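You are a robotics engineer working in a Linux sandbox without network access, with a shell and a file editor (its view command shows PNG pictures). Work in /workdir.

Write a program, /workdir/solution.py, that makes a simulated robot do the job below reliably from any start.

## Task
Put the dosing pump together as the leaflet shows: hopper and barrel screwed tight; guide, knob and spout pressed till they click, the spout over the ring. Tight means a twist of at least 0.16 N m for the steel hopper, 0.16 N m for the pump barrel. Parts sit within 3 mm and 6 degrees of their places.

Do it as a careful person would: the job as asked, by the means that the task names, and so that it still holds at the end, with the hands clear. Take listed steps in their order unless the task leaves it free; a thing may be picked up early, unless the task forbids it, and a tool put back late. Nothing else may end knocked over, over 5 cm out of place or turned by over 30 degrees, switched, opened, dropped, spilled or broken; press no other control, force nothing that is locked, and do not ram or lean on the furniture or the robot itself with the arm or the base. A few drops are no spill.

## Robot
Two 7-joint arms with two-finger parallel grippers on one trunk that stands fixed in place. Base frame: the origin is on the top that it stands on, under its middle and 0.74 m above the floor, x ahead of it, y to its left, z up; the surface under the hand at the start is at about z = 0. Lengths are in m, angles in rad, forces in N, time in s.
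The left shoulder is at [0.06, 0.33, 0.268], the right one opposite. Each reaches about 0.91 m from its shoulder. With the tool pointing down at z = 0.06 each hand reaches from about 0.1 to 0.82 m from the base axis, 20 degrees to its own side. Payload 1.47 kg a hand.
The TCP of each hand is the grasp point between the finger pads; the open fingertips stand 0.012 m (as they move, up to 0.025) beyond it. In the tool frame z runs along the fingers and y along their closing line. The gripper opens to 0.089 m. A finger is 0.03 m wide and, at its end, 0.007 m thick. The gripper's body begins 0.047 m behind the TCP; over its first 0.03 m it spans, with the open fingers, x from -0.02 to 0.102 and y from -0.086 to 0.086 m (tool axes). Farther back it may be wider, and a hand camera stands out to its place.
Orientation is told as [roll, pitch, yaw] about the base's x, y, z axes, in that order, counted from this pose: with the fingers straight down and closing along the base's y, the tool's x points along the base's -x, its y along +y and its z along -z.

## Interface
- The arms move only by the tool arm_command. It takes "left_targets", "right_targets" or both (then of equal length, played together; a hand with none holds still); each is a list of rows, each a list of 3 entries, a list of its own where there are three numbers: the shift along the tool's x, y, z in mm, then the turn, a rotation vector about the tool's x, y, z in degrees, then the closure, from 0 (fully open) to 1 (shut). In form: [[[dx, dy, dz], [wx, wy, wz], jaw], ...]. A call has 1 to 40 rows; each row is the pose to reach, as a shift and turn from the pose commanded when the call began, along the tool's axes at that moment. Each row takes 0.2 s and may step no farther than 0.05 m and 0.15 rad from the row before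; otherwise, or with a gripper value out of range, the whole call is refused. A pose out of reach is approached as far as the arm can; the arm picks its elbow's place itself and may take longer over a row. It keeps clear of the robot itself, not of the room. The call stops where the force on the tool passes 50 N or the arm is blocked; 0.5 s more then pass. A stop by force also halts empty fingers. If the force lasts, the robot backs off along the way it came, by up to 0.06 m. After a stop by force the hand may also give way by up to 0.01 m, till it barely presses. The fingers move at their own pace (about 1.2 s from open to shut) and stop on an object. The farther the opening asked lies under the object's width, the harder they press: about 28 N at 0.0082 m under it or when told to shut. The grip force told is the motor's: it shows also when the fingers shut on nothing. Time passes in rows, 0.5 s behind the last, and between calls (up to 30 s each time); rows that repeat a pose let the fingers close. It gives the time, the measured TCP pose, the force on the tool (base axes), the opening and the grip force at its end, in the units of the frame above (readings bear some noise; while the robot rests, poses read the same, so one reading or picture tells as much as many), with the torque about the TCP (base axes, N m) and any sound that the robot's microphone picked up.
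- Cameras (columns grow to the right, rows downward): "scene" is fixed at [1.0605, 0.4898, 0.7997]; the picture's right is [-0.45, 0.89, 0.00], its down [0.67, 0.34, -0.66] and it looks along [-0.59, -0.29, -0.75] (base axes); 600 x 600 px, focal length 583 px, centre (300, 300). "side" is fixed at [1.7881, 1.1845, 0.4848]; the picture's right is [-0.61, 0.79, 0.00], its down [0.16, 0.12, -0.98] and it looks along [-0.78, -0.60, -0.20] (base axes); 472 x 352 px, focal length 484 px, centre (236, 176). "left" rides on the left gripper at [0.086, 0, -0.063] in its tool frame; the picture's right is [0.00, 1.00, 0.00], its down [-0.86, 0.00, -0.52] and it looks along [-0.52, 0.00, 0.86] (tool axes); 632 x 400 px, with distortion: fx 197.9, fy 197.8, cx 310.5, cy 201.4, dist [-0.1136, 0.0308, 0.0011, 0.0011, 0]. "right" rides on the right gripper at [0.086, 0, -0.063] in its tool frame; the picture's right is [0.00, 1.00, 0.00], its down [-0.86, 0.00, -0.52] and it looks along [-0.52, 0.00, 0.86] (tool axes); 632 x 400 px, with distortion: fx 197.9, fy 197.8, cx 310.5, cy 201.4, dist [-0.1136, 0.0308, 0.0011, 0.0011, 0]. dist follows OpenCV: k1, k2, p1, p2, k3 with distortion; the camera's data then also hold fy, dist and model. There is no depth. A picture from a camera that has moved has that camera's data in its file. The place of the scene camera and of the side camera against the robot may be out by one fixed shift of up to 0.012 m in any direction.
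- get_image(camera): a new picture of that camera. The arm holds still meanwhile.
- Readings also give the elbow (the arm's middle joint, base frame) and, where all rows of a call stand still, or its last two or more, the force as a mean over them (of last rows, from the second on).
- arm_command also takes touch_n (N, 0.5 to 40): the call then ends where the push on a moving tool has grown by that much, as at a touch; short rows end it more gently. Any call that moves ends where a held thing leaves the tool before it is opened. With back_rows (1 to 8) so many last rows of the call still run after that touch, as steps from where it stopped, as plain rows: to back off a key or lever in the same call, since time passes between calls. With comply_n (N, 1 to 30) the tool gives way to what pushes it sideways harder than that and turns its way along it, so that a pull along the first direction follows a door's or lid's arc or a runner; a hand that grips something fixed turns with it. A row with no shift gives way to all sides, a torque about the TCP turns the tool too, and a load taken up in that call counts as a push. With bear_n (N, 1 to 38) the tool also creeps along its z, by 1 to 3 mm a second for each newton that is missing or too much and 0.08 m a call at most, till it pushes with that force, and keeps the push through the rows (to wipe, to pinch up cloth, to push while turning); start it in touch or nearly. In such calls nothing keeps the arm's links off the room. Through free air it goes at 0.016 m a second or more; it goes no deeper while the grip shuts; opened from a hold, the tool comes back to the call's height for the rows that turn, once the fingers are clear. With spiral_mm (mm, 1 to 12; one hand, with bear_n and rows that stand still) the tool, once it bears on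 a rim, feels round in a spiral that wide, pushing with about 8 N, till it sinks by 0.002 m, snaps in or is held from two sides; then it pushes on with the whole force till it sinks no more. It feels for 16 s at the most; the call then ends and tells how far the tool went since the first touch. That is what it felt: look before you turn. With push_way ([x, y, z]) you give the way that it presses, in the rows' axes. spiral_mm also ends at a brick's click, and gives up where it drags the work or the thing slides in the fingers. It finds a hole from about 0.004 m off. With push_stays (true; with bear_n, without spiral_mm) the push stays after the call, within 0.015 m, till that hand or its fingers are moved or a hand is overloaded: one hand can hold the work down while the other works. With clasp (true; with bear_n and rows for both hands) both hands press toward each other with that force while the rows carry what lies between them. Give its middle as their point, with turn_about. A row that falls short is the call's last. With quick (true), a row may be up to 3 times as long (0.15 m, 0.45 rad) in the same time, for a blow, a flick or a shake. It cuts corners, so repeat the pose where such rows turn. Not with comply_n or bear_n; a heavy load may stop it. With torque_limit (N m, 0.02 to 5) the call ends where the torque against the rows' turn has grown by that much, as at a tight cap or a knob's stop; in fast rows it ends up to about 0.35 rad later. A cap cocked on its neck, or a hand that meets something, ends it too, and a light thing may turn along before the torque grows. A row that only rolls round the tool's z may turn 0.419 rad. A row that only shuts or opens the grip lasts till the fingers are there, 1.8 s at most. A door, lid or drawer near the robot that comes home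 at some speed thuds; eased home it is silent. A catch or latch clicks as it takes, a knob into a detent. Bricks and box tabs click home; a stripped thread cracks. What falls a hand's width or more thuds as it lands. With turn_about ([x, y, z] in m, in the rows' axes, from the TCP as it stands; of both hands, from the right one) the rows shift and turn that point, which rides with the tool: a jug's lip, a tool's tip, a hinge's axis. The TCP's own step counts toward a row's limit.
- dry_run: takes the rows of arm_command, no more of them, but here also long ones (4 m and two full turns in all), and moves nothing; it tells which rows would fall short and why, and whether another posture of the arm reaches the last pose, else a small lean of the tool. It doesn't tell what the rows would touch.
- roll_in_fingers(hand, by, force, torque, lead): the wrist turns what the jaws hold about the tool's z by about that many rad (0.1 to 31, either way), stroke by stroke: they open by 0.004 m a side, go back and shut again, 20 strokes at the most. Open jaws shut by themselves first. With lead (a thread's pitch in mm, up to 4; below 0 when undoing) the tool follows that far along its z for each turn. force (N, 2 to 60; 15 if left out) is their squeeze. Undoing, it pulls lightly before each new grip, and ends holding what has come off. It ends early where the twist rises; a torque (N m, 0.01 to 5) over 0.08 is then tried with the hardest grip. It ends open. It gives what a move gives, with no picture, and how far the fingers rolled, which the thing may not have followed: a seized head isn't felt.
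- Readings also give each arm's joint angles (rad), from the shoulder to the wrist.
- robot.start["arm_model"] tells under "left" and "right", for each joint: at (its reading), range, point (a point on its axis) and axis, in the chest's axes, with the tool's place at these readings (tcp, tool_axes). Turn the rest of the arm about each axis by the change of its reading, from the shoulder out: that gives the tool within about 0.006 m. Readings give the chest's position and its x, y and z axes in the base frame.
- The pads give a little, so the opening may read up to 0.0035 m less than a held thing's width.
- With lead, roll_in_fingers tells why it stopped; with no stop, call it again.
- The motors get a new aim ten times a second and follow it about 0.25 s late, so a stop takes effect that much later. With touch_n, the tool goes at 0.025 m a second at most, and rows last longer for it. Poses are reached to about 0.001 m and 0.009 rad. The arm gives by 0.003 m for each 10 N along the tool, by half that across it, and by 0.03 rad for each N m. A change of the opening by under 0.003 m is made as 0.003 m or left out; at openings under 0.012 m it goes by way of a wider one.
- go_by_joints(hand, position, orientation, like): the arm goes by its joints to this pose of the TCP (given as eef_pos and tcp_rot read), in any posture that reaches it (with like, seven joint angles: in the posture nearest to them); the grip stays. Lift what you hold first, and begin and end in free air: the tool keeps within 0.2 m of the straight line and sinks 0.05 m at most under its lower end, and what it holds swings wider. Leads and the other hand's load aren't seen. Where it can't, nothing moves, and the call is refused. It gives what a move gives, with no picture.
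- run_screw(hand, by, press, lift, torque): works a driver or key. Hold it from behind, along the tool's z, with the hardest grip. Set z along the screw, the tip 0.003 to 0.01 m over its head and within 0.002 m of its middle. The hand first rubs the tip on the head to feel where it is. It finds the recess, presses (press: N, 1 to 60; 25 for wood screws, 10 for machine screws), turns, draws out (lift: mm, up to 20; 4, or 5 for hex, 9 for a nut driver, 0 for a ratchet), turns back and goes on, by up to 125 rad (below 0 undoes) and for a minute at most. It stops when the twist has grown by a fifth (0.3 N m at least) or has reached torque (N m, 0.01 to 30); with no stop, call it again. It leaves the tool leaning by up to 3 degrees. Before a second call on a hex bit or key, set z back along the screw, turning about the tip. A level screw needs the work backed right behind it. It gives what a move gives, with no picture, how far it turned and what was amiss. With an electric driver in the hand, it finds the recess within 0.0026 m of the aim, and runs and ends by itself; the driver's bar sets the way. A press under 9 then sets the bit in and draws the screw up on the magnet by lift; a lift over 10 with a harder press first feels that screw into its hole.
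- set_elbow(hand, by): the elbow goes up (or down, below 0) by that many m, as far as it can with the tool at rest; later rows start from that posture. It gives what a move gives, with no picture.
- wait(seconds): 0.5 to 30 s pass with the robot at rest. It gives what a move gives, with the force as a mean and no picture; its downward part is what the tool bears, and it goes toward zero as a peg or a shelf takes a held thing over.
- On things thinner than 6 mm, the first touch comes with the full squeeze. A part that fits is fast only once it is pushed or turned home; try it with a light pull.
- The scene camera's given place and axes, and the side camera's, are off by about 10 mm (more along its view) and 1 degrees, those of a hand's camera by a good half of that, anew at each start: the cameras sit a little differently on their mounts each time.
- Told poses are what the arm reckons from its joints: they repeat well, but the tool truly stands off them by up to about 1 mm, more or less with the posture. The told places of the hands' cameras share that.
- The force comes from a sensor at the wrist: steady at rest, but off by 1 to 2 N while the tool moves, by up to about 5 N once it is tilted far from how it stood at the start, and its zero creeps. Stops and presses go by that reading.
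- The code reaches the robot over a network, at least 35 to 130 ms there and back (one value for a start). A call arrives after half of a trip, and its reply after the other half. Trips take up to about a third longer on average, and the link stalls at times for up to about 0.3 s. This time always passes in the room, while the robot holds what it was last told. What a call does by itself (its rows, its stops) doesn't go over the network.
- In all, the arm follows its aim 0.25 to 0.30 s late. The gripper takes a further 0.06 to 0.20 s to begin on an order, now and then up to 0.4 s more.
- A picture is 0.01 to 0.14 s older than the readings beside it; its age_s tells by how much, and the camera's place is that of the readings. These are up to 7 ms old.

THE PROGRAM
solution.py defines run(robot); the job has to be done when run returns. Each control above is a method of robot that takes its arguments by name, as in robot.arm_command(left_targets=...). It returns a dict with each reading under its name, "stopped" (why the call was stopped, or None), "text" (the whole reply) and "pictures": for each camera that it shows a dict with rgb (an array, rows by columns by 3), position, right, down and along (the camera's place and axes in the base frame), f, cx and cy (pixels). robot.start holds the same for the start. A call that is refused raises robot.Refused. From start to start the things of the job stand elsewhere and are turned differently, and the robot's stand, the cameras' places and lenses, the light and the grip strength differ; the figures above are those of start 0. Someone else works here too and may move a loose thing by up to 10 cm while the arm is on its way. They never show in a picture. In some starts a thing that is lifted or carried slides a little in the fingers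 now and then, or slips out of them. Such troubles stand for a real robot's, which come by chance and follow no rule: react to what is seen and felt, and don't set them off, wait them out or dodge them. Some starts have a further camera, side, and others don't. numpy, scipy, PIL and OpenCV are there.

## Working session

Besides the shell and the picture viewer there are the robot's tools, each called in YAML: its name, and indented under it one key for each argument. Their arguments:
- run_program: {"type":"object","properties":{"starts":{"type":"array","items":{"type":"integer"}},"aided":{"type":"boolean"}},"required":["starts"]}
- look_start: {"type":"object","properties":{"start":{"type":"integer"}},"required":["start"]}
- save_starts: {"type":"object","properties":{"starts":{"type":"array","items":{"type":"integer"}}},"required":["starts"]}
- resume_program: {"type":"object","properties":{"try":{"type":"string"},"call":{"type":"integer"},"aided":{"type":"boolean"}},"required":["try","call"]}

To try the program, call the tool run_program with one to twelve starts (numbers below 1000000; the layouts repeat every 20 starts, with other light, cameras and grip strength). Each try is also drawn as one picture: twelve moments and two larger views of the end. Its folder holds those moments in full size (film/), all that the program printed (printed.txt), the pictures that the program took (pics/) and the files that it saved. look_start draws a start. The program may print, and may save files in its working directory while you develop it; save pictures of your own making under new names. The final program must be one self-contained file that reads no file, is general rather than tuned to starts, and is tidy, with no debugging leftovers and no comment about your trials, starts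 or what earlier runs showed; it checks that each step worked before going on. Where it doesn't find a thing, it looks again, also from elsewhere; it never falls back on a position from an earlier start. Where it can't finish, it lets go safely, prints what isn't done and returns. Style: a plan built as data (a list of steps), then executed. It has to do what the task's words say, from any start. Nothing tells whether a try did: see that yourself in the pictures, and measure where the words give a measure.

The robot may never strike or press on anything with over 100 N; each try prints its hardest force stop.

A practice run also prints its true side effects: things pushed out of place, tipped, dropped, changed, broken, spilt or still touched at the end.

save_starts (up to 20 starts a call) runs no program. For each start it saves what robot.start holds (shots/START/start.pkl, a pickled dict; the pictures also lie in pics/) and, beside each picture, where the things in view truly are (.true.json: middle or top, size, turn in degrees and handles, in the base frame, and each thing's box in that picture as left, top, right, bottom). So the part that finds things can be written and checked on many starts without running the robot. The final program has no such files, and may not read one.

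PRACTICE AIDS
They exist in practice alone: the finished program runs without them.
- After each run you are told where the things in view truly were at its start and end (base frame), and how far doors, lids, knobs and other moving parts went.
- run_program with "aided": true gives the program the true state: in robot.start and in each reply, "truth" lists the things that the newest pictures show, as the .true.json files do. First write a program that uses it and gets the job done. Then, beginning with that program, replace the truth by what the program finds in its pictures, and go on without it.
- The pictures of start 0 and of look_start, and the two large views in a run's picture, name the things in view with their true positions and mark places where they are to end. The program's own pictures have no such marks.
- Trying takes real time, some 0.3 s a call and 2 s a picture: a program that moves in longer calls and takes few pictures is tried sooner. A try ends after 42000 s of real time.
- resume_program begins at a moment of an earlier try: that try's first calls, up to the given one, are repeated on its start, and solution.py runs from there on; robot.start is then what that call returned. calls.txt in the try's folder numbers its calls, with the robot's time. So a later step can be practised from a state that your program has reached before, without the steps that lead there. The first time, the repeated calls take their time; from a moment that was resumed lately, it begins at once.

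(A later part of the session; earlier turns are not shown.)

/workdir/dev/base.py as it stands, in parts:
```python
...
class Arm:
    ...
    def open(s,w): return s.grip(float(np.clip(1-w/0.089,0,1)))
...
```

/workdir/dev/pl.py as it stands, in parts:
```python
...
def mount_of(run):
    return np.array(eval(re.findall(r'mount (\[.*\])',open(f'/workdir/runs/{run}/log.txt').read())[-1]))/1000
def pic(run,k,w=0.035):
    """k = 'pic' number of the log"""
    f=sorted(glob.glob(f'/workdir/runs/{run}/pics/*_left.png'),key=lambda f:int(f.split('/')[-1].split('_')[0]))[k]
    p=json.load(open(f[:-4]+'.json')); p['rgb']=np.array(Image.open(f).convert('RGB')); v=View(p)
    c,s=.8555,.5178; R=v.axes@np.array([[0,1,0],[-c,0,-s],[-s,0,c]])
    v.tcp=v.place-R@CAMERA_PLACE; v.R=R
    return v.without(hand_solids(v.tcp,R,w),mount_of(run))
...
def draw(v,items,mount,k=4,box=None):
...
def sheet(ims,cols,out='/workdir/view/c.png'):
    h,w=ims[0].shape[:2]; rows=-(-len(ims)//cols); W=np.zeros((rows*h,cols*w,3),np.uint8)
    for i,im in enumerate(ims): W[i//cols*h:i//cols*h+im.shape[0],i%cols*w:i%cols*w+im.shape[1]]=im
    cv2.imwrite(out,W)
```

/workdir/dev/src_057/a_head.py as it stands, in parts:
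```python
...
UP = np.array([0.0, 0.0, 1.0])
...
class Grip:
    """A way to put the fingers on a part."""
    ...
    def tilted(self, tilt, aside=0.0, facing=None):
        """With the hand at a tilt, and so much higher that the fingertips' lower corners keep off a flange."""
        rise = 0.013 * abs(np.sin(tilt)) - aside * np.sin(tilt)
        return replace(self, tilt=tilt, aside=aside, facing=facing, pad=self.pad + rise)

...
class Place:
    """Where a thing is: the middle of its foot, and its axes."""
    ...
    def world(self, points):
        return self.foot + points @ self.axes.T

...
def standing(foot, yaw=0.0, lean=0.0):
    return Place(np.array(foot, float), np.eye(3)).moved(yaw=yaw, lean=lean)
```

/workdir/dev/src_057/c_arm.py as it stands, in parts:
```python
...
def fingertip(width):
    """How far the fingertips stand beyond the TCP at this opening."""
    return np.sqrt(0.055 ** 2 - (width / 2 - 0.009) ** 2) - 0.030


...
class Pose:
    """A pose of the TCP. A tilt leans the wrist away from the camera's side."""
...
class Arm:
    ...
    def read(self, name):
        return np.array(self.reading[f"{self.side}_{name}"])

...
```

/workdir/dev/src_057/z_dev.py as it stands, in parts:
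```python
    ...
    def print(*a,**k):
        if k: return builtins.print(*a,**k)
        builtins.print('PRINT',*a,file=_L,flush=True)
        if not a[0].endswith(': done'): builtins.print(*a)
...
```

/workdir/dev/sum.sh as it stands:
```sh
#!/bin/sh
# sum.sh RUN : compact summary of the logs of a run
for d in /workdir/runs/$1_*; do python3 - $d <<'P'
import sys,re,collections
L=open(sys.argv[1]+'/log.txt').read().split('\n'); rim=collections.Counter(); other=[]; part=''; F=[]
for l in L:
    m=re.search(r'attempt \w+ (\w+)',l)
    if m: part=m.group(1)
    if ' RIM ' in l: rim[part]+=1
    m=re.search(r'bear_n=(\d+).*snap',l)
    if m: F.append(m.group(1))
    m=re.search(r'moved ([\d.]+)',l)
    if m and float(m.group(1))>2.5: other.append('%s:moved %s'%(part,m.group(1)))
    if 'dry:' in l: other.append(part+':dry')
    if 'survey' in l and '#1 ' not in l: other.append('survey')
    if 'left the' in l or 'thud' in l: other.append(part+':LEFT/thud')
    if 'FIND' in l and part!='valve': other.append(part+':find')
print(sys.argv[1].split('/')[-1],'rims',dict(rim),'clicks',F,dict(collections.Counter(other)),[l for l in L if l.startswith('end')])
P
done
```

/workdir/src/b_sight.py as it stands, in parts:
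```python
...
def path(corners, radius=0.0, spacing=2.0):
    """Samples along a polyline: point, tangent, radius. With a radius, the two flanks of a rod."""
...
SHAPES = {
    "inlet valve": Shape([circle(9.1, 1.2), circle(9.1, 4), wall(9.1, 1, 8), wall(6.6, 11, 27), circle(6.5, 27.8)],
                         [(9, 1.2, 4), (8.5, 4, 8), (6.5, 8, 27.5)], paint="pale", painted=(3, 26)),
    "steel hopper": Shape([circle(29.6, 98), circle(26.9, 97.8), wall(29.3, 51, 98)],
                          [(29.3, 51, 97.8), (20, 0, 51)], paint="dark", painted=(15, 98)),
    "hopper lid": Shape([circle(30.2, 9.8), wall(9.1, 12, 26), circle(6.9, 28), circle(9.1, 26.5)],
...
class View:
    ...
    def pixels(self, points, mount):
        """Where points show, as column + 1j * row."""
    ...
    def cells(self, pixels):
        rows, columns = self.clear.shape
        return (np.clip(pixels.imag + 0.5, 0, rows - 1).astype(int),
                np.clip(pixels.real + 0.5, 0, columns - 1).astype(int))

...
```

run_program:
  starts: [87,95,96,97,98,99,100,101]
  aided: true

```text
start 87: the program ran to its end; ended at 812 s after 385 calls; force stops 0; side effects: none; picture: runs/059_start87/film.png
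truly, at the start (base frame, m): dosing pump base middle [0.561, 0.207, 0.045], turned 116.0 degrees; inlet valve middle [0.744, 0.318, 0.018], turned 174.0 degrees; pump piston middle [0.332, 0.168, 0.056], turned 179.0 degrees; hopper lid middle [0.823, 0.295, 0.018], turned 174.0 degrees; steel hopper middle [0.807, 0.191, 0.053], turned 174.0 degrees; pump barrel middle [0.252, 0.169, 0.042], turned 179.0 degrees; rod guide middle [0.335, 0.233, 0.012], turned 179.0 degrees; piston knob middle [0.335, 0.3, 0.016], turned 179.0 degrees; filling spout middle [0.258, 0.297, 0.052], turned 179.0 degrees; dosing pump leaflet middle [0.4, -0.063, 0.133], turned 173.0 degrees; washed pump tray middle [0.293, 0.228, 0.02], turned 179.0 degrees
truly, at the end (base frame, m): dosing pump base middle [0.561, 0.208, 0.045], turned 116.0 degrees; inlet valve middle [0.569, 0.144, 0.092], turned 154.0 degrees; pump piston middle [0.539, 0.206, 0.13], turned -34.0 degrees; hopper lid middle [0.57, 0.143, 0.183], turned 152.0 degrees; steel hopper middle [0.57, 0.143, 0.127], turned 172.0 degrees; pump barrel middle [0.539, 0.206, 0.116], turned -12.0 degrees; rod guide middle [0.335, 0.233, 0.012], turned 179.0 degrees; piston knob middle [0.335, 0.3, 0.016], turned 179.0 degrees; filling spout middle [0.258, 0.297, 0.052], turned 179.0 degrees; washed pump tray middle [0.293, 0.228, 0.02], turned 179.0 degrees; dosing pump leaflet middle [0.4, -0.063, 0.133], turned 173.0 degrees
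rod guide: the rod guide is not where it was
rod guide: the rod guide is not where it was
rod guide: the rod guide is not where it was
rod guide: the rod guide is not where it was
rod guide: the rod guide is not where it was
rod guide: the rod guide is not where it was
Not done: rod guide, piston knob, filling spout (the rod guide is not where it was)

start 95: the program ran to its end; ended at 684 s after 401 calls; force stops 0; side effects: none; picture: runs/059_start95/film.png
truly, at the start (base frame, m): dosing pump base middle [0.495, 0.245, 0.045], turned 55.0 degrees; inlet valve middle [0.74, 0.298, 0.018], turned -173.0 degrees; pump piston middle [0.325, 0.17, 0.056], turned 180.0 degrees; hopper lid middle [0.822, 0.293, 0.018], turned -173.0 degrees; steel hopper middle [0.829, 0.188, 0.053], turned -173.0 degrees; pump barrel middle [0.245, 0.17, 0.042], turned 180.0 degrees; rod guide middle [0.327, 0.235, 0.012], turned 180.0 degrees; piston knob middle [0.327, 0.302, 0.016], turned 180.0 degrees; filling spout middle [0.25, 0.298, 0.052], turned 180.0 degrees; dosing pump leaflet middle [0.46, -0.045, 0.133], turned -170.0 degrees; washed pump tray middle [0.285, 0.23, 0.02], turned 180.0 degrees
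truly, at the end (base frame, m): dosing pump base middle [0.495, 0.245, 0.045], turned 55.0 degrees; inlet valve middle [0.444, 0.207, 0.092], turned 173.0 degrees; pump piston middle [0.484, 0.263, 0.13], turned -93.0 degrees; hopper lid middle [0.443, 0.206, 0.183], turned 172.0 degrees; steel hopper middle [0.443, 0.206, 0.127], turned -172.0 degrees; pump barrel middle [0.484, 0.263, 0.116], turned -75.0 degrees; rod guide middle [0.484, 0.263, 0.152], turned -71.0 degrees; piston knob middle [0.484, 0.263, 0.186], turned -120.0 degrees; filling spout middle [0.536, 0.297, 0.091], turned 54.0 degrees; washed pump tray middle [0.285, 0.23, 0.02], turned 180.0 degrees; dosing pump leaflet middle [0.46, -0.045, 0.133], turned -170.0 degrees; washed hopper tray middle [0.793, 0.239, 0.006], turned -173.0 degrees

start 96: the program ran to its end; ended at 1049 s after 686 calls; force stops 0; side effects: none; picture: runs/059_start96/film.png
truly, at the start (base frame, m): dosing pump base middle [0.556, 0.172, 0.045], turned 86.0 degrees; inlet valve middle [0.722, 0.334, 0.018], turned -175.0 degrees; pump piston middle [0.325, 0.17, 0.056], turned 180.0 degrees; hopper lid middle [0.803, 0.325, 0.018], turned -175.0 degrees; steel hopper middle [0.806, 0.22, 0.053], turned -175.0 degrees; pump barrel middle [0.245, 0.17, 0.042], turned 180.0 degrees; rod guide middle [0.327, 0.235, 0.012], turned 180.0 degrees; piston knob middle [0.327, 0.302, 0.016], turned 180.0 degrees; filling spout middle [0.25, 0.298, 0.052], turned 180.0 degrees; dosing pump leaflet middle [0.446, -0.068, 0.133], turned -173.0 degrees; washed pump tray middle [0.285, 0.23, 0.02], turned 180.0 degrees
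truly, at the end (base frame, m): dosing pump base middle [0.555, 0.172, 0.045], turned 86.0 degrees; inlet valve middle [0.53, 0.111, 0.092], turned 167.0 degrees; pump piston middle [0.536, 0.181, 0.13], turned -62.0 degrees; hopper lid middle [0.53, 0.111, 0.183], turned 160.0 degrees; steel hopper middle [0.531, 0.111, 0.127], turned 175.0 degrees; pump barrel middle [0.536, 0.181, 0.116], turned -42.0 degrees; rod guide middle [0.536, 0.181, 0.152], turned -45.0 degrees; piston knob middle [0.536, 0.181, 0.186], turned -88.0 degrees; filling spout middle [0.311, 0.296, 0.011], turned 61.0 degrees; washed pump tray middle [0.285, 0.23, 0.02], turned -180.0 degrees; dosing pump leaflet middle [0.446, -0.068, 0.133], turned -173.0 degrees
filling spout: it does not go into its seat
filling spout: it does not go into its seat
filling spout: the hand has no room or no reach for it
filling spout: the hand has no room or no reach for it
filling spout: the hand has no room or no reach for it
filling spout: the hand has no room or no reach for it
Not done: filling spout (the hand has no room or no reach for it)

start 97: the program ran to its end; ended at 692 s after 389 calls; force stops 0; side effects: none; picture: runs/059_start97/film.png
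truly, at the start (base frame, m): dosing pump base middle [0.528, 0.245, 0.045], turned 87.0 degrees; inlet valve middle [0.695, 0.303, 0.018], turned -155.0 degrees; pump piston middle [0.325, 0.17, 0.056], turned 180.0 degrees; hopper lid middle [0.774, 0.324, 0.018], turned -155.0 degrees; steel hopper middle [0.814, 0.227, 0.053], turned -155.0 degrees; pump barrel middle [0.245, 0.17, 0.042], turned 180.0 degrees; rod guide middle [0.327, 0.235, 0.012], turned 180.0 degrees; piston knob middle [0.327, 0.302, 0.016], turned 180.0 degrees; filling spout middle [0.25, 0.298, 0.052], turned 180.0 degrees; dosing pump leaflet middle [0.526, -0.082, 0.133], turned 177.0 degrees; washed pump tray middle [0.285, 0.23, 0.02], turned 180.0 degrees
truly, at the end (base frame, m): dosing pump base middle [0.527, 0.245, 0.045], turned 87.0 degrees; inlet valve middle [0.503, 0.183, 0.092], turned -165.0 degrees; pump piston middle [0.508, 0.253, 0.13], turned -61.0 degrees; hopper lid middle [0.504, 0.183, 0.183], turned -172.0 degrees; steel hopper middle [0.504, 0.184, 0.127], turned -156.0 degrees; pump barrel middle [0.508, 0.254, 0.116], turned -42.0 degrees; rod guide middle [0.508, 0.254, 0.152], turned -39.0 degrees; piston knob middle [0.508, 0.253, 0.186], turned -87.0 degrees; filling spout middle [0.534, 0.31, 0.091], turned 87.0 degrees; washed pump tray middle [0.284, 0.23, 0.02], turned -180.0 degrees; washed hopper tray middle [0.763, 0.264, 0.006], turned -155.0 degrees; dosing pump leaflet middle [0.526, -0.082, 0.133], turned 177.0 degrees

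start 98: the program ran to its end; ended at 110 s after 185 calls; force stops 0; side effects: none; picture: runs/059_start98/film.png
truly, at the start (base frame, m): dosing pump base middle [0.48, 0.183, 0.045], turned 91.0 degrees; inlet valve middle [0.674, 0.301, 0.018], turned -172.0 degrees; pump piston middle [0.325, 0.17, 0.056], turned 180.0 degrees; hopper lid middle [0.755, 0.297, 0.018], turned -172.0 degrees; steel hopper middle [0.764, 0.192, 0.053], turned -172.0 degrees; pump barrel middle [0.245, 0.17, 0.042], turned 180.0 degrees; rod guide middle [0.327, 0.235, 0.012], turned 180.0 degrees; piston knob middle [0.327, 0.302, 0.016], turned 180.0 degrees; filling spout middle [0.25, 0.298, 0.052], turned 180.0 degrees; dosing pump leaflet middle [0.461, -0.098, 0.133], turned 166.0 degrees; washed pump tray middle [0.285, 0.23, 0.02], turned 180.0 degrees; washed hopper tray middle [0.727, 0.243, 0.006], turned -172.0 degrees
truly, at the end (base frame, m): dosing pump base middle [0.48, 0.183, 0.045], turned 91.0 degrees; inlet valve middle [0.674, 0.301, 0.018], turned -172.0 degrees; pump piston middle [0.325, 0.17, 0.056], turned 180.0 degrees; hopper lid middle [0.755, 0.297, 0.018], turned -172.0 degrees; steel hopper middle [0.764, 0.192, 0.053], turned -172.0 degrees; pump barrel middle [0.245, 0.17, 0.042], turned 180.0 degrees; rod guide middle [0.327, 0.235, 0.012], turned 180.0 degrees; piston knob middle [0.327, 0.302, 0.016], turned 180.0 degrees; filling spout middle [0.25, 0.298, 0.052], turned 180.0 degrees; washed hopper tray middle [0.727, 0.243, 0.006], turned -172.0 degrees; dosing pump leaflet middle [0.461, -0.098, 0.133], turned 166.0 degrees
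inlet valve: the hand has no room or no reach for it
inlet valve: the hand has no room or no reach for it
inlet valve: the hand has no room or no reach for it
inlet valve: the hand has no room or no reach for it
inlet valve: the hand has no room or no reach for it
inlet valve: the hand has no room or no reach for it
Not done: inlet valve, steel hopper, hopper lid, pump barrel, pump piston, rod guide, piston knob, filling spout (the hand has no room or no reach for it)

start 99: the program ran to its end; ended at 696 s after 406 calls; force stops 0; side effects: none; picture: runs/059_start99/film.png
truly, at the start (base frame, m): dosing pump base middle [0.537, 0.191, 0.045], turned 67.0 degrees; inlet valve middle [0.697, 0.301, 0.018], turned -168.0 degrees; pump piston middle [0.325, 0.17, 0.056], turned 180.0 degrees; hopper lid middle [0.779, 0.302, 0.018], turned -168.0 degrees; steel hopper middle [0.795, 0.198, 0.053], turned -168.0 degrees; pump barrel middle [0.245, 0.17, 0.042], turned 180.0 degrees; rod guide middle [0.327, 0.235, 0.012], turned 180.0 degrees; piston knob middle [0.327, 0.302, 0.016], turned 180.0 degrees; filling spout middle [0.25, 0.298, 0.052], turned 180.0 degrees; dosing pump leaflet middle [0.541, -0.104, 0.133], turned 163.0 degrees; washed pump tray middle [0.285, 0.23, 0.02], turned 180.0 degrees
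truly, at the end (base frame, m): dosing pump base middle [0.537, 0.191, 0.045], turned 67.0 degrees; inlet valve middle [0.494, 0.142, 0.092], turned 169.0 degrees; pump piston middle [0.522, 0.207, 0.13], turned -84.0 degrees; hopper lid middle [0.494, 0.143, 0.183], turned 171.0 degrees; steel hopper middle [0.494, 0.142, 0.127], turned -172.0 degrees; pump barrel middle [0.521, 0.207, 0.116], turned -59.0 degrees; rod guide middle [0.521, 0.207, 0.152], turned -60.0 degrees; piston knob middle [0.522, 0.207, 0.186], turned -107.0 degrees; filling spout middle [0.565, 0.251, 0.091], turned 67.0 degrees; washed pump tray middle [0.285, 0.23, 0.02], turned 180.0 degrees; washed hopper tray middle [0.755, 0.246, 0.006], turned -168.0 degrees; dosing pump leaflet middle [0.541, -0.104, 0.133], turned 163.0 degrees

start 100: the program ran to its end; ended at 1936 s after 1304 calls; force stops 0; side effects: none; picture: runs/059_start100/film.png
truly, at the start (base frame, m): dosing pump base middle [0.517, 0.175, 0.045], turned 13.0 degrees; inlet valve middle [0.754, 0.334, 0.018], turned 174.0 degrees; pump piston middle [0.325, 0.17, 0.056], turned 180.0 degrees; hopper lid middle [0.832, 0.311, 0.018], turned 174.0 degrees; steel hopper middle [0.816, 0.207, 0.053], turned 174.0 degrees; pump barrel middle [0.245, 0.17, 0.042], turned 180.0 degrees; rod guide middle [0.327, 0.235, 0.012], turned 180.0 degrees; piston knob middle [0.327, 0.302, 0.016], turned 180.0 degrees; filling spout middle [0.25, 0.298, 0.052], turned 180.0 degrees; dosing pump leaflet middle [0.645, -0.049, 0.133], turned 170.0 degrees; washed pump tray middle [0.285, 0.23, 0.02], turned 180.0 degrees
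truly, at the end (base frame, m): dosing pump base middle [0.516, 0.175, 0.045], turned 13.0 degrees; inlet valve middle [0.451, 0.18, 0.092], turned -87.0 degrees; pump piston middle [0.324, 0.104, 0.017], turned 172.0 degrees; hopper lid middle [0.45, 0.18, 0.183], turned 155.0 degrees; steel hopper middle [0.451, 0.18, 0.127], turned 168.0 degrees; pump barrel middle [0.519, 0.196, 0.116], turned -115.0 degrees; rod guide middle [0.327, 0.235, 0.012], turned 180.0 degrees; piston knob middle [0.327, 0.302, 0.016], turned 180.0 degrees; filling spout middle [0.25, 0.298, 0.052], turned 180.0 degrees; washed pump tray middle [0.285, 0.23, 0.02], turned 180.0 degrees; dosing pump leaflet middle [0.645, -0.049, 0.133], turned 170.0 degrees
inlet valve: the arm stopped short (stopped in row 13 (left hand): the held thing left the tool; the commanded pose is now the measured one)
pump piston: it does not go into its seat
pump piston: it does not go into its seat
pump piston: it does not go into its seat
pump piston: it does not go into its seat
pump piston: it does not go into its seat
pump piston: it does not go into its seat
Not done: pump piston, rod guide, piston knob, filling spout (it does not go into its seat)
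The hand is not clear of the work (the arm stopped short (stopped in row 12 (left hand): the held thing left the tool; the commanded pose is now the measured one))

start 101: the program ran to its end; ended at 706 s after 406 calls; force stops 0; side effects: none; picture: runs/059_start101/film.png
truly, at the start (base frame, m): dosing pump base middle [0.491, 0.206, 0.045], turned -104.0 degrees; inlet valve middle [0.713, 0.304, 0.018], turned 170.0 degrees; pump piston middle [0.325, 0.17, 0.056], turned 180.0 degrees; hopper lid middle [0.789, 0.276, 0.018], turned 170.0 degrees; steel hopper middle [0.766, 0.173, 0.053], turned 170.0 degrees; pump barrel middle [0.245, 0.17, 0.042], turned 180.0 degrees; rod guide middle [0.327, 0.235, 0.012], turned 180.0 degrees; piston knob middle [0.327, 0.302, 0.016], turned 180.0 degrees; filling spout middle [0.25, 0.298, 0.052], turned 180.0 degrees; dosing pump leaflet middle [0.525, -0.097, 0.133], turned 171.0 degrees; washed pump tray middle [0.285, 0.23, 0.02], turned 180.0 degrees
truly, at the end (base frame, m): dosing pump base middle [0.491, 0.206, 0.045], turned -104.0 degrees; inlet valve middle [0.525, 0.26, 0.092], turned 161.0 degrees; pump piston middle [0.509, 0.193, 0.13], turned 109.0 degrees; hopper lid middle [0.526, 0.261, 0.183], turned 166.0 degrees; steel hopper middle [0.526, 0.261, 0.127], turned -178.0 degrees; pump barrel middle [0.508, 0.193, 0.116], turned 126.0 degrees; rod guide middle [0.508, 0.193, 0.152], turned 131.0 degrees; piston knob middle [0.509, 0.193, 0.186], turned 83.0 degrees; filling spout middle [0.472, 0.143, 0.091], turned -105.0 degrees; dosing pump leaflet middle [0.525, -0.097, 0.133], turned 171.0 degrees; washed pump tray middle [0.284, 0.231, 0.02], turned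 180.0 degrees; washed hopper tray middle [0.746, 0.233, 0.006], turned 170.0 degrees
```

```bash
cd /workdir; dev/sum.sh 059; echo; sed -n 1,42p runs/059_start98/log.txt | cut -c1-330; echo; grep -n "attempt rod guide" runs/059_start87/log.txt | head -1; awk '/attempt rod guide/{c++} c>=1&&c<=2' runs/059_start87/log.txt | cut -c1-200 | head -40
```

```text
059_start100 rims {'piston': 192} clicks [] {'valve:LEFT/thud': 2, 'survey': 3, 'piston:LEFT/thud': 2} ['end calls 1304 t 1935.8 cpu 206']
059_start101 rims {'valve': 2, 'barrel': 1, 'piston': 1, 'guide': 1} clicks ['31', '38', '25'] {} ['end calls 406 t 706.0 cpu 84']
059_start87 rims {'valve': 2, 'piston': 1} clicks [] {'guide:find': 21, 'survey': 5} ['end calls 385 t 811.6 cpu 296']
059_start95 rims {'valve': 6} clicks ['31', '38', '18'] {'hopper:find': 1, 'piston:find': 1} ['end calls 401 t 683.9 cpu 85']
059_start96 rims {'piston': 2, 'spout': 64} clicks ['18', '25'] {} ['end calls 686 t 1048.6 cpu 107']
059_start97 rims {'guide': 1, 'spout': 3} clicks ['31', '25', '18'] {'barrel:find': 1, 'spout:moved 3.1': 1} ['end calls 389 t 692.2 cpu 86']
059_start98 rims {} clicks [] {'valve:dry': 144} ['end calls 185 t 109.7 cpu 64']
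059_start99 rims {'barrel': 1, 'guide': 6} clicks ['25', '38', '18'] {'piston:find': 1} ['end calls 406 t 696.0 cpu 85']

   #1 t2  p [513.1, 29.4, 432.3] rot [0.0, -0.0, 0.0] F [0.1, -0.3, 0.0] Tz 0.01 w88.8   ['right hand out of reach, approached as far as the arm can: row 5 (row 5: the arm is stretched; short by 0.018 ', "right joints allow a turn about the tool's z of: [5.585, -0.698]"]
#1 attempt inlet valve
#1 survey 
     FIND [673.0, 300.8, 4.0] y0.0 lean 0 share 0.56
     FIND [762.4, 192.2, 4.0] y0.0 lean 0 share 0.56
     FIND [753.7, 296.1, 4.0] y0.0 lean 0 share 0.56
     FIND [244.7, 171.2, 4.0] y-0.0 lean 0 share 0.50
     FIND [324.5, 171.2, 4.0] y-0.0 lean 0 share 0.58
     FIND [326.4, 236.0, 4.0] y0.0 lean 0 share 0.75
     FIND [326.9, 302.4, 4.0] y0.0 lean 0 share 0.65
     FIND [250.3, 275.7, 24.5] y179.8 lean 0 share 0.57
     FIND [479.4, 183.7, 0.0] y90.8 lean 0 share 0.52
  mount [2.4, -3.4, 4.7, -1.1, -7.8, -0.9]
     FIND [673.2, 301.4, 4.0] y0.0 lean 0 share 0.59
     FIND [763.1, 192.4, 4.0] y0.0 lean 0 share 0.57
     FIND [754.2, 296.9, 4.0] y0.0 lean 0 share 0.58
     FIND [243.9, 170.5, 4.0] y-0.0 lean 0 share 0.49
     FIND [324.1, 170.7, 4.0] y-0.0 lean 0 share 0.58
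     FIND [326.0, 235.8, 4.0] y0.0 lean 0 share 0.77
     FIND [326.3, 302.4, 4.0] y0.0 lean 0 share 0.67
     FIND [249.4, 275.5, 24.5] y179.9 lean 0 share 0.60
     FIND [479.3, 183.5, 0.0] y90.9 lean 0 share 0.56
  mount [2.4, -3.4, 4.7, -1.1, -7.8, -0.9]
     follow 9 [673.2, 301.4, 4.0] y0.0 share 0.59
     follow 9 [763.1, 192.4, 4.0] y0.0 share 0.57
     follow 9 [754.2, 296.9, 4.0] y0.0 share 0.58
     follow 9 [243.9, 170.5, 4.0] y-0.0 share 0.49
     follow 9 [324.1, 170.6, 4.0] y-0.0 share 0.58
     follow 9 [326.0, 235.8, 4.0] y0.0 share 0.77
     follow 9 [326.3, 302.4, 4.0] y0.0 share 0.67
     follow 9 [249.4, 275.5, 24.5] y179.9 share 0.60
     follow 9 [479.3, 183.5, 0.0] y90.9 share 0.56
    grip tilt 0.00 None world 0.00 w13 rest 0.00 swivel 0.00
    elbow [0.19, 0.33, 0.54] [-0.06, 0.27, 0.12, 1.92, -0.04, 0.94, 0.03]
     follow 1 [672.0, 302.0, 4.0] y0.0 share 0.37
     FIND [672.0, 302.0, 4.0] y0.0 lean 0 share 0.38
    spot inlet valve pic 10 moved 1.3 TRUE [674.0, 301.0] y-172.0 t0 z[4.0, 32.0]
     follow 1 [673.1, 300.4, 4.0] y0.0 share 0.46
     follow 2 [673.1, 300.6, 4.0] y0.0 share 0.42
    spot inlet valve pic 11 moved 1.8 TRUE [674.0, 301.0] y-172.0 t0 z[4.0, 32.0]
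#25 take 
   #27 t71 touch_=6 p [673.1, 300.6, 38.6] rot [0.0, -0.0, 3.1] F [0.0, 0.0, -0.1] Tz 0.01 w35.2   

209:#259 attempt rod guide
#259 attempt rod guide
    grip tilt 0.00 None world 0.00 w39 rest 0.00 swivel -0.60
    elbow [-0.11, 0.42, 0.5] [0.39, -0.87, -0.29, 2.93, -0.25, 1.08, -0.61]
     follow 1 [334.7, 233.4, 4.0] y-0.0 share 0.08
     FIND [218.1, 111.5, 4.0] y0.0 lean 0 share 0.01
PRINT rod guide: the rod guide is not where it was
#264 recover 
#265 attempt rod guide
#265 survey 
     follow 9 [335.9, 300.4, 4.0] y-0.0 share 0.75
     follow 9 [258.7, 274.1, 24.5] y-179.4 share 0.52
     follow 9 [561.0, 209.0, 0.0] y115.9 share 0.53
     rise 0.2 share 0.00 TRUE [335.0, 233.0] y179.0 t0 z[4.0, 19.0]
     FIND [335.3, 233.6, 3.7] y-0.0 lean 0 share 0.81
     FIND [335.3, 233.6, 18.9] y-0.0 lean 180 share 0.53
     FIND [325.6, 233.3, 8.0] y-87.8 lean 78 share 0.23
    FALLEN ([335.3, 233.6, 11.2], 0) TRUE [335.0, 233.0] y179.0 t0 z[4.0, 19.0]
    grip tilt 0.00 None world 0.00 w39 rest 0.00 swivel -0.60
    elbow [-0.12, 0.39, 0.5] [0.28, -0.87, -0.17, 2.95, -0.15, 1.06, -0.69]
     follow 1 [334.8, 233.3, 3.7] y-0.0 share 0.20
     FIND [334.8, 233.3, 4.0] y-0.0 lean 0 share 0.21
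PRINT rod guide: the rod guide is not where it was
#287 recover 
```

```bash
cd /workdir; sed -n 42,52p runs/059_start98/log.txt | cut -c1-330; grep "dry:" runs/059_start98/log.txt | cut -c1-150 | sed 's/[0-9.]\+/N/g' | sort | uniq -c; grep -B2 -A4 "PRINT" runs/059_start98/log.txt | head -12 | cut -c1-330;  cat > /tmp/v.py <<'E'
import sys; sys.path.insert(0,'/workdir/dev')
import pl; from pl import *
run='059_start87'; m=mount_of(run)
L=open(f'/workdir/runs/{run}/log.txt').read()
k=int(re.findall(r'pic (\d+)',L)[-1]); print(k)
fs=sorted(glob.glob(f'/workdir/runs/{run}/pics/*_left.png'),key=lambda f:int(f.split('/')[-1].split('_')[0])); print(len(fs))
ims=[]
for i in (k+1,k+11):
    v=pic(run,i,.06); pl_=standing([.335,.2335,.004])
    c=v.cells(v.pixels(pl_.world(SHAPES['rod guide'].spots),m)); print(v.tcp, v.rgb[c][:6])
    ims.append(draw(v,[(SHAPES['rod guide'],pl_)],m,k=3,box=500))
sheet(ims,2)
E
python /tmp/v.py
```

```text
   #27 t71 touch_=6 p [673.1, 300.6, 38.6] rot [0.0, -0.0, 3.1] F [0.0, 0.0, -0.1] Tz 0.01 w35.2   
    weight -0.10 TRUE [674.0, 300.0] y-172.0 t0 z[33.0, 61.0]
#29 carry 
    dry: left hand would fall short: row 3, 4, 5 (row 3: the arm would meet the other arm; short by 0.055 m and 0.087 rad; another posture of the arm reaches the last pose)
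    dry: left hand would fall short: row 3, 4, 5 (row 3: the arm would meet the other arm; short by 0.055 m and 0.087 rad; another posture of the arm reaches the last pose)
    dry: left hand would fall short: row 3, 4, 5 (row 3: the arm would meet the other arm; short by 0.057 m and 0.122 rad; another posture of the arm reaches the last pose)
    dry: left hand would fall short: row 3, 4, 5 (row 3: the arm would meet the other arm; short by 0.055 m and 0.035 rad; another posture of the arm reaches the last pose)
    dry: left hand would fall short: row 3, 4, 5 (row 3: the arm would meet the other arm; short by 0.055 m and 0.0 rad; another posture of the arm reaches the last pose)
    dry: left hand would fall short: row 3, 4, 5 (row 3: the arm would meet the other arm; short by 0.057 m and 0.175 rad; another posture of the arm reaches the last pose)
    dry: left hand would fall short: row 3, 4, 5 (row 3: the arm would meet the other arm; short by 0.055 m and 0.035 rad; another posture of the arm reaches the last pose)
    dry: left hand would fall short: row 4, 5, 6 (row 4: the arm would meet the other arm; short by 0.057 m and 0.209 rad; another posture of the arm reaches the last pose)
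    126     dry: left hand would fall short: row N, N, N (row N: the arm would meet the other arm; short by N m and N rad; another posture of the arm 
     12     dry: left hand would fall short: row N, N, N (row N: the arm would meet the other arm; short by N m and N rad; another posture of the arm r
      6     dry: left hand would fall short: row N, N, N (row N: the arm would meet the other arm; short by N m and N rad; another posture of the arm re
    dry: left hand would fall short: row 5, 6, 7 (row 5: the arm would meet the other arm; short by 0.055 m and 0.524 rad; another posture of the arm reaches the last pose)
    dry: left hand would fall short: row 4, 5, 6 (row 4: the arm would meet the other arm; short by 0.054 m and 0.349 rad; another posture of the arm reaches the last pose)
PRINT inlet valve: the hand has no room or no reach for it
#53 recover 
#54 attempt inlet valve
#54 carry 
    dry: left hand would fall short: row 3, 4, 5 (row 3: the arm would meet the other arm; short by 0.055 m and 0.087 rad; another posture of the arm reaches the last pose)
--
    dry: left hand would fall short: row 5, 6, 7 (row 5: the arm would meet the other arm; short by 0.055 m and 0.524 rad; another posture of the arm reaches the last pose)
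    dry: left hand would fall short: row 4, 5, 6 (row 4: the arm would meet the other arm; short by 0.054 m and 0.349 rad; another posture of the arm reaches the last pose)
PRINT inlet valve: the hand has no room or no reach for it
#78 recover 
38
90
[0.3 0.3 0.2] [[187 249 253]
 [202 255 255]
 [200 255 255]
 [194 251 254]
 [185 245 254]
 [173 233 255]]
[0.3 0.3 0.1] [[173 228 255]
 [176 229 253]
 [182 231 255]
 [178 227 253]
 [168 222 255]
 [162 217 255]]
```

View /workdir/view/c.png

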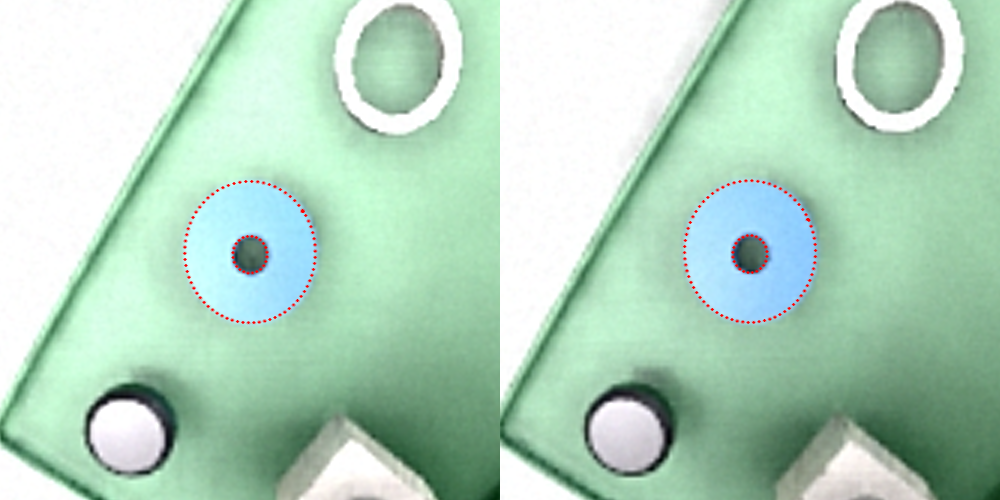

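```bash
cd /workdir; awk '/attempt filling spout/{c++} c>=1' runs/059_start96/log.txt | grep -v "touch_=3" | cut -c1-175 | sed 's/filling spout//' | head -64; awk '/attempt filling spout/{c++} c>=2' runs/059_start96/log.txt | grep -v "RIM\|touch_=3\|follow\|rise" | cut -c1-220 | head -40
```

```text
#328 attempt 
    grip tilt 0.54 1.42 world 0.54 w19 rest 0.00 swivel 1.75
    elbow [-0.03, 0.4, 0.54] [0.71, -0.57, 0.19, 2.81, -0.31, 1.27, 2.42]
     follow 1 [249.8, 275.1, 24.5] y-179.6 share 0.43
    spot  pic 50 moved 1.3 TRUE [250.0, 298.0] y180.0 t1 z[24.0, 80.0]
     follow 1 [250.0, 275.2, 24.5] y179.4 share 0.51
     follow 2 [250.0, 275.1, 24.5] y179.4 share 0.49
    spot  pic 51 moved 1.5 TRUE [250.0, 298.0] y180.0 t1 z[24.0, 80.0]
#334 take 
   #336 t590 touch_=6 p [248.0, 264.3, 69.5] rot [-0.0, 0.54, -1.74] F [-0.5, -0.1, -0.3] Tz -0.04 w40.0   
    weight 0.60 TRUE [250.0, 298.0] y180.0 t1 z[54.0, 110.0]
#338 carry 
     follow 1 [554.8, 170.9, 0.0] y85.7 share 0.61
    spot pump base pic 52 moved 1.1 TRUE [555.0, 172.0] y86.0 t0 z[0.0, 90.0]
     follow 1 [554.6, 171.0, 0.0] y85.8 share 0.54
     follow 2 [554.7, 171.0, 0.0] y85.8 share 0.58
    spot pump base pic 53 moved 0.3 TRUE [555.0, 172.0] y86.0 t0 z[0.0, 90.0]
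#346 lower 
    RIM  [540.8, 237.8, 77.3] seat [539.6, 238.3, 65.0] TRUE [564.0, 237.0] y87.0 t6 z[72.0, 133.0]
     follow 1 [554.3, 171.0, 0.0] y85.9 share 0.59
     follow 3 [554.5, 171.0, 0.0] y85.9 share 0.56
    spot pump base pic 54 moved 0.3 TRUE [555.0, 172.0] y86.0 t0 z[0.0, 90.0]
    RIM  [541.6, 238.1, 76.4] seat [539.3, 238.3, 65.0] TRUE [565.0, 237.0] y88.0 t6 z[71.0, 132.0]
    RIM  [541.7, 237.9, 75.8] seat [539.3, 238.3, 65.0] TRUE [565.0, 237.0] y88.0 t6 z[70.0, 131.0]
    RIM  [542.3, 238.0, 72.0] seat [539.3, 238.3, 65.0] TRUE [565.0, 237.0] y87.0 t6 z[67.0, 127.0]
    RIM  [542.6, 237.9, 73.2] seat [539.3, 238.3, 65.0] TRUE [566.0, 237.0] y88.0 t7 z[67.0, 129.0]
     follow 1 [554.7, 171.2, 0.0] y85.8 share 0.60
     follow 3 [554.7, 171.1, 0.0] y85.8 share 0.58
    spot pump base pic 55 moved 0.3 TRUE [555.0, 172.0] y86.0 t0 z[0.0, 90.0]
    RIM  [543.7, 238.9, 77.0] seat [539.6, 238.4, 65.0] TRUE [567.0, 238.0] y88.0 t8 z[70.0, 133.0]
    RIM  [542.0, 236.9, 76.9] seat [539.6, 238.4, 65.0] TRUE [565.0, 236.0] y88.0 t8 z[70.0, 133.0]
    RIM  [542.9, 237.1, 76.8] seat [539.6, 238.4, 65.0] TRUE [566.0, 236.0] y88.0 t8 z[70.0, 133.0]
    RIM  [542.0, 238.8, 76.8] seat [539.6, 238.4, 65.0] TRUE [565.0, 238.0] y88.0 t8 z[69.0, 132.0]
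     follow 1 [554.5, 171.1, 0.0] y85.8 share 0.61
     follow 3 [554.6, 171.0, 0.0] y85.8 share 0.58
    spot pump base pic 56 moved 0.1 TRUE [555.0, 172.0] y86.0 t0 z[0.0, 90.0]
    RIM  [544.1, 237.9, 77.0] seat [539.5, 238.3, 65.0] TRUE [567.0, 237.0] y88.0 t9 z[69.0, 133.0]
    RIM  [541.7, 238.1, 77.0] seat [539.5, 238.3, 65.0] TRUE [565.0, 238.0] y88.0 t10 z[68.0, 133.0]
    RIM  [543.2, 237.5, 75.7] seat [539.5, 238.3, 65.0] TRUE [566.0, 237.0] y88.0 t9 z[67.0, 132.0]
    RIM  [543.5, 237.9, 71.2] seat [539.5, 238.3, 65.0] TRUE [566.0, 237.0] y88.0 t10 z[63.0, 127.0]
     follow 1 [554.7, 171.3, 0.0] y85.8 share 0.58
     follow 3 [554.7, 171.1, 0.0] y85.8 share 0.57
    spot pump base pic 57 moved 0.1 TRUE [555.0, 172.0] y86.0 t0 z[0.0, 90.0]
    RIM  [543.1, 238.4, 75.3] seat [539.6, 238.4, 65.0] TRUE [566.0, 238.0] y87.0 t9 z[67.0, 131.0]
    RIM  [544.6, 238.0, 77.2] seat [539.6, 238.4, 65.0] TRUE [568.0, 238.0] y88.0 t10 z[69.0, 133.0]
    RIM  [543.3, 237.6, 71.4] seat [539.6, 238.4, 65.0] TRUE [566.0, 237.0] y88.0 t10 z[63.0, 127.0]
    RIM  [544.4, 238.0, 73.3] seat [539.6, 238.4, 65.0] TRUE [567.0, 238.0] y88.0 t12 z[63.0, 130.0]
     follow 1 [554.6, 171.2, 0.0] y85.8 share 0.59
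     follow 3 [554.7, 171.1, 0.0] y85.8 share 0.58
    spot pump base pic 58 moved 0.0 TRUE [555.0, 172.0] y86.0 t0 z[0.0, 90.0]
    RIM  [544.3, 237.4, 72.0] seat [539.6, 238.4, 65.0] TRUE [567.0, 237.0] y87.0 t12 z[61.0, 128.0]
    RIM  [544.9, 237.9, 72.0] seat [539.6, 238.4, 65.0] TRUE [568.0, 238.0] y88.0 t13 z[61.0, 129.0]
    RIM  [544.3, 238.4, 75.7] seat [539.6, 238.4, 65.0] TRUE [567.0, 238.0] y88.0 t13 z[64.0, 132.0]
    RIM  [543.3, 238.7, 76.3] seat [539.6, 238.4, 65.0] TRUE [566.0, 238.0] y88.0 t14 z[64.0, 133.0]
     follow 1 [554.5, 170.9, 0.0] y85.8 share 0.60
     follow 3 [554.6, 171.0, 0.0] y85.8 share 0.58
    spot pump base pic 59 moved 0.2 TRUE [555.0, 172.0] y86.0 t0 z[0.0, 90.0]
    RIM  [544.2, 237.2, 75.9] seat [539.5, 238.3, 65.0] TRUE [567.0, 237.0] y88.0 t14 z[64.0, 132.0]
    RIM  [545.1, 237.3, 72.1] seat [539.5, 238.3, 65.0] TRUE [568.0, 237.0] y88.0 t14 z[60.0, 129.0]
    RIM  [543.5, 238.5, 75.9] seat [539.5, 238.3, 65.0] TRUE [566.0, 238.0] y88.0 t14 z[64.0, 133.0]
    RIM  [544.3, 236.9, 75.9] seat [539.5, 238.3, 65.0] TRUE [567.0, 237.0] y88.0 t14 z[64.0, 132.0]
     follow 1 [554.4, 171.2, 0.0] y85.7 share 0.58
     follow 3 [554.6, 171.1, 0.0] y85.8 share 0.57
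    spot pump base pic 60 moved 0.1 TRUE [555.0, 172.0] y86.0 t0 z[0.0, 90.0]
#507 attempt filling spout
#507 carry 
    spot pump base pic 62 moved 0.4 TRUE [555.0, 172.0] y86.0 t0 z[0.0, 90.0]
    spot pump base pic 63 moved 0.2 TRUE [555.0, 172.0] y86.0 t0 z[0.0, 90.0]
#517 lower 
    spot pump base pic 64 moved 0.1 TRUE [555.0, 172.0] y86.0 t0 z[0.0, 90.0]
    spot pump base pic 65 moved 0.0 TRUE [555.0, 172.0] y86.0 t0 z[0.0, 90.0]
    spot pump base pic 66 moved 0.1 TRUE [555.0, 172.0] y86.0 t0 z[0.0, 90.0]
    spot pump base pic 67 moved 0.0 TRUE [555.0, 172.0] y86.0 t0 z[0.0, 90.0]
    spot pump base pic 68 moved 0.1 TRUE [555.0, 172.0] y86.0 t0 z[0.0, 90.0]
    spot pump base pic 69 moved 0.1 TRUE [555.0, 172.0] y86.0 t0 z[0.0, 90.0]
    spot pump base pic 70 moved 0.1 TRUE [555.0, 172.0] y86.0 t0 z[0.0, 90.0]
    spot pump base pic 71 moved 0.2 TRUE [555.0, 172.0] y86.0 t0 z[0.0, 90.0]
PRINT filling spout: it does not go into its seat
#674 recover 
#675 attempt filling spout
#675 carry 
PRINT filling spout: the hand has no room or no reach for it
#675 recover 
#676 attempt filling spout
#676 carry 
PRINT filling spout: the hand has no room or no reach for it
#676 recover 
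#677 attempt filling spout
#677 carry 
PRINT filling spout: the hand has no room or no reach for it
#677 recover 
#678 attempt filling spout
#678 carry 
PRINT filling spout: the hand has no room or no reach for it
#678 recover 
PRINT Not done: filling spout (the hand has no room or no reach for it)
#679 withdraw 
#679 set_down 
end calls 686 t 1048.6 cpu 107
```

```bash
cd /workdir; awk '/attempt pump piston/{c++} c>=1' runs/059_start100/log.txt | cut -c1-200 | sed 's/pump piston//' | head -40;  awk '/attempt pump piston/{c++} c>=2' runs/059_start100/log.txt | grep "RIM" | awk 'NR%16==1' | cut -c1-160; tail -8 runs/059_start100/log.txt | cut -c1-250
```

```text
#329 attempt 
    grip tilt 0.00 None world 0.00 w10 rest 0.00 swivel 0.00
    elbow [-0.08, 0.48, 0.49] [-2.37, 0.91, 2.92, 2.91, -0.19, 1.14, 0.17]
     follow 1 [324.9, 170.2, 4.0] y0.0 share 0.73
    spot  pic 65 moved 0.5 TRUE [325.0, 170.0] y180.0 t0 z[4.0, 108.0]
     follow 1 [324.8, 170.0, 4.0] y0.0 share 0.72
     follow 2 [324.9, 170.1, 4.0] y0.0 share 0.73
    spot  pic 66 moved 0.1 TRUE [325.0, 170.0] y180.0 t0 z[4.0, 108.0]
#335 take 
   #338 t661 touch_=6 p [324.8, 169.8, 109.5] rot [0.0, 0.0, 2.6] F [-0.1, 0.1, -0.2] Tz 0.00 w35.2   
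    weight 0.20 TRUE [325.0, 169.0] y-177.0 t1 z[19.0, 123.0]
#340 carry 
     follow 1 [515.2, 175.6, 0.0] y13.6 share 0.49
    spot pump base pic 67 moved 0.4 TRUE [516.0, 175.0] y13.0 t0 z[0.0, 90.0]
     follow 1 [515.5, 175.5, 0.0] y13.5 share 0.55
     follow 2 [515.3, 175.5, 0.0] y13.5 share 0.51
    spot pump base pic 68 moved 0.2 TRUE [516.0, 175.0] y13.0 t0 z[0.0, 90.0]
#348 lower 
   #350 t683 touch_=3 p [517.9, 197.2, 249.7] rot [0.0, 0.0, -2.91] F [0.2, 0.1, -0.5] Tz 0.00 w9.7 foot [517.7, 197.2, 144.5]  
   #352 t690 touch_=3 p [518.3, 196.4, 198.5] rot [0.0, 0.0, -2.91] F [0.4, 0.0, 0.0] Tz 0.00 w9.7 foot [518.3, 196.3, 93.3] w 6 (left hand): the force on the too 
    RIM  [518.3, 196.3, 93.3] seat [518.4, 196.9, 78.0] TRUE [518.0, 196.0] y-133.0 t0 z[78.0, 182.0]
     follow 1 [515.3, 175.4, 0.0] y13.5 share 0.57
     follow 3 [515.3, 175.5, 0.0] y13.5 share 0.53
    spot pump base pic 69 moved 0.1 TRUE [516.0, 175.0] y13.0 t0 z[0.0, 90.0]
   #357 t696 touch_=3 p [519.3, 196.9, 198.5] rot [0.0, 0.01, -2.91] F [-0.2, 0.2, -0.1] Tz -0.01 w9.7 foot [519.8, 197.0, 93.3] w 9 (left hand): the force on the too 
    RIM  [519.8, 197.0, 93.3] seat [518.4, 196.8, 78.0] TRUE [520.0, 197.0] y-133.0 t0 z[78.0, 182.0]
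   #361 t702 touch_=3 p [518.4, 197.8, 198.5] rot [-0.0, -0.0, -2.91] F [0.0, 0.0, 0.3] Tz 0.00 w9.7 foot [517.7, 198.1, 93.3] w 10 (left hand): the force on the to 
    RIM  [517.7, 198.1, 93.3] seat [518.4, 196.8, 78.0] TRUE [519.0, 197.0] y-133.0 t0 z[78.0, 182.0]
   #364 t706 touch_=3 p [517.9, 197.4, 198.6] rot [0.0, 0.01, -2.91] F [0.1, -0.1, -0.1] Tz -0.01 w9.7 foot [518.5, 197.1, 93.4] w 9 (left hand): the force on the too 
    RIM  [518.5, 197.1, 93.4] seat [518.4, 196.8, 78.0] TRUE [519.0, 197.0] y-133.0 t1 z[78.0, 182.0]
   #368 t711 touch_=3 p [519.7, 197.9, 198.5] rot [-0.0, 0.0, -2.91] F [0.0, -0.1, 0.1] Tz 0.00 w9.7 foot [519.9, 198.4, 93.3] w 10 (left hand): the force on the to 
    RIM  [519.9, 198.4, 93.3] seat [518.4, 196.8, 78.0] TRUE [519.0, 197.0] y-133.0 t1 z[78.0, 182.0]
     follow 1 [515.3, 175.6, 0.0] y13.7 share 0.57
     follow 3 [515.3, 175.6, 0.0] y13.6 share 0.53
    spot pump base pic 70 moved 0.2 TRUE [516.0, 175.0] y13.0 t0 z[0.0, 90.0]
   #373 t717 touch_=3 p [520.1, 197.9, 198.6] rot [0.0, -0.0, -2.91] F [0.0, -0.1, 0.3] Tz 0.00 w9.7 foot [519.6, 197.4, 93.4] w 10 (left hand): the force on the to 
    RIM  [519.6, 197.4, 93.4] seat [518.4, 196.9, 78.0] TRUE [519.0, 197.0] y-133.0 t1 z[78.0, 182.0]
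   #379 t725 touch_=3 p [517.9, 196.6, 198.6] rot [0.0, -0.0, -2.91] F [-0.2, 0.0, 0.5] Tz 0.00 w9.7 foot [517.6, 196.2, 93.4] w 10 (left hand): the force on the to 
    RIM  [517.6, 196.2, 93.4] seat [518.4, 196.9, 78.0] TRUE [519.0, 196.0] y-133.0 t1 z[78.0, 182.0]
   #386 t733 touch_=3 p [518.7, 196.2, 198.6] rot [0.0, -0.0, -2.91] F [0.2, 0.1, 0.3] Tz 0.00 w9.7 foot [518.4, 195.8, 93.4] w 10 (left hand): the force on the to 
    RIM pump piston [519.1, 197.6, 93.6] seat [518.5, 197.0, 78.0] TRUE [519.0, 197.0] y-133.0 t0 z[78.0, 182.0]
    RIM pump piston [519.2, 195.9, 93.8] seat [518.5, 196.9, 78.0] TRUE [519.0, 196.0] y-134.0 t1 z[78.0, 182.0]
    RIM pump piston [518.7, 197.4, 94.0] seat [518.6, 197.2, 78.0] TRUE [519.0, 197.0] y-133.0 t0 z[78.0, 182.0]
    RIM pump piston [517.9, 198.6, 94.0] seat [518.4, 197.0, 78.0] TRUE [519.0, 197.0] y-133.0 t1 z[78.0, 182.0]
    RIM pump piston [518.1, 197.2, 93.9] seat [518.5, 197.1, 78.0] TRUE [519.0, 196.0] y-133.0 t0 z[78.0, 182.0]
    RIM pump piston [519.0, 194.8, 94.0] seat [518.4, 197.0, 78.0] TRUE [519.0, 195.0] y-134.0 t1 z[78.0, 182.0]
    RIM pump piston [519.8, 197.0, 97.7] seat [518.4, 197.1, 78.0] TRUE [519.0, 196.0] y-133.0 t0 z[78.0, 182.0]
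    RIM pump piston [519.0, 195.4, 98.0] seat [518.4, 196.9, 78.0] TRUE [519.0, 195.0] y-133.0 t1 z[78.0, 182.0]
    RIM pump piston [519.0, 196.4, 97.9] seat [518.6, 197.2, 78.0] TRUE [519.0, 196.0] y-133.0 t0 z[78.0, 182.0]
    RIM pump piston [519.1, 195.0, 98.2] seat [518.5, 197.1, 78.0] TRUE [519.0, 195.0] y-133.0 t1 z[78.0, 182.0]
PRINT pump piston: it does not go into its seat
#1301 recover 
PRINT Not done: pump piston, rod guide, piston knob, filling spout (it does not go into its seat)
#1302 withdraw 
#1302 set_down 
   #1304 t1936  p [324.5, 170.3, 297.4] rot [-0.0, 0.0, 2.6] F [0.3, -0.1, 0.1] Tz -0.01 w0.0 foot [324.7, 170.7, 192.2] w 12 (left hand): the held thing left ['heard: thud']
PRINT The hand is not clear of the work (the arm stopped short (stopped in row 12 (left hand): the held thing left the tool; the commanded pose is now the measured one))
end calls 1304 t 1935.8 cpu 206
```

```bash
cd /workdir; cat > /tmp/v.py <<'E'
import sys; sys.path.insert(0,'/workdir/dev')
import pl; from pl import *
run='059_start96'; m=mount_of(run)
g=Grip(0.019, 0.040, 0.0202, 0.003).tilted(.54,facing=1.42)
ims=[]
for k in (52,54,60,71):
    v=pic(run,k,.019)
    axes=v.R@Pose(UP,g.facing,g.tilt).axes.T
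    foot=v.tcp+v.R@np.array([0,0,fingertip(g.width)-g.depth])-g.pad*axes[:,2]
    ims.append(draw(v,[(SHAPES['filling spout'],Place(foot,axes))],m,k=2,box=500))
sheet(ims,2)
E
python /tmp/v.py
```

```text
(no output)
```

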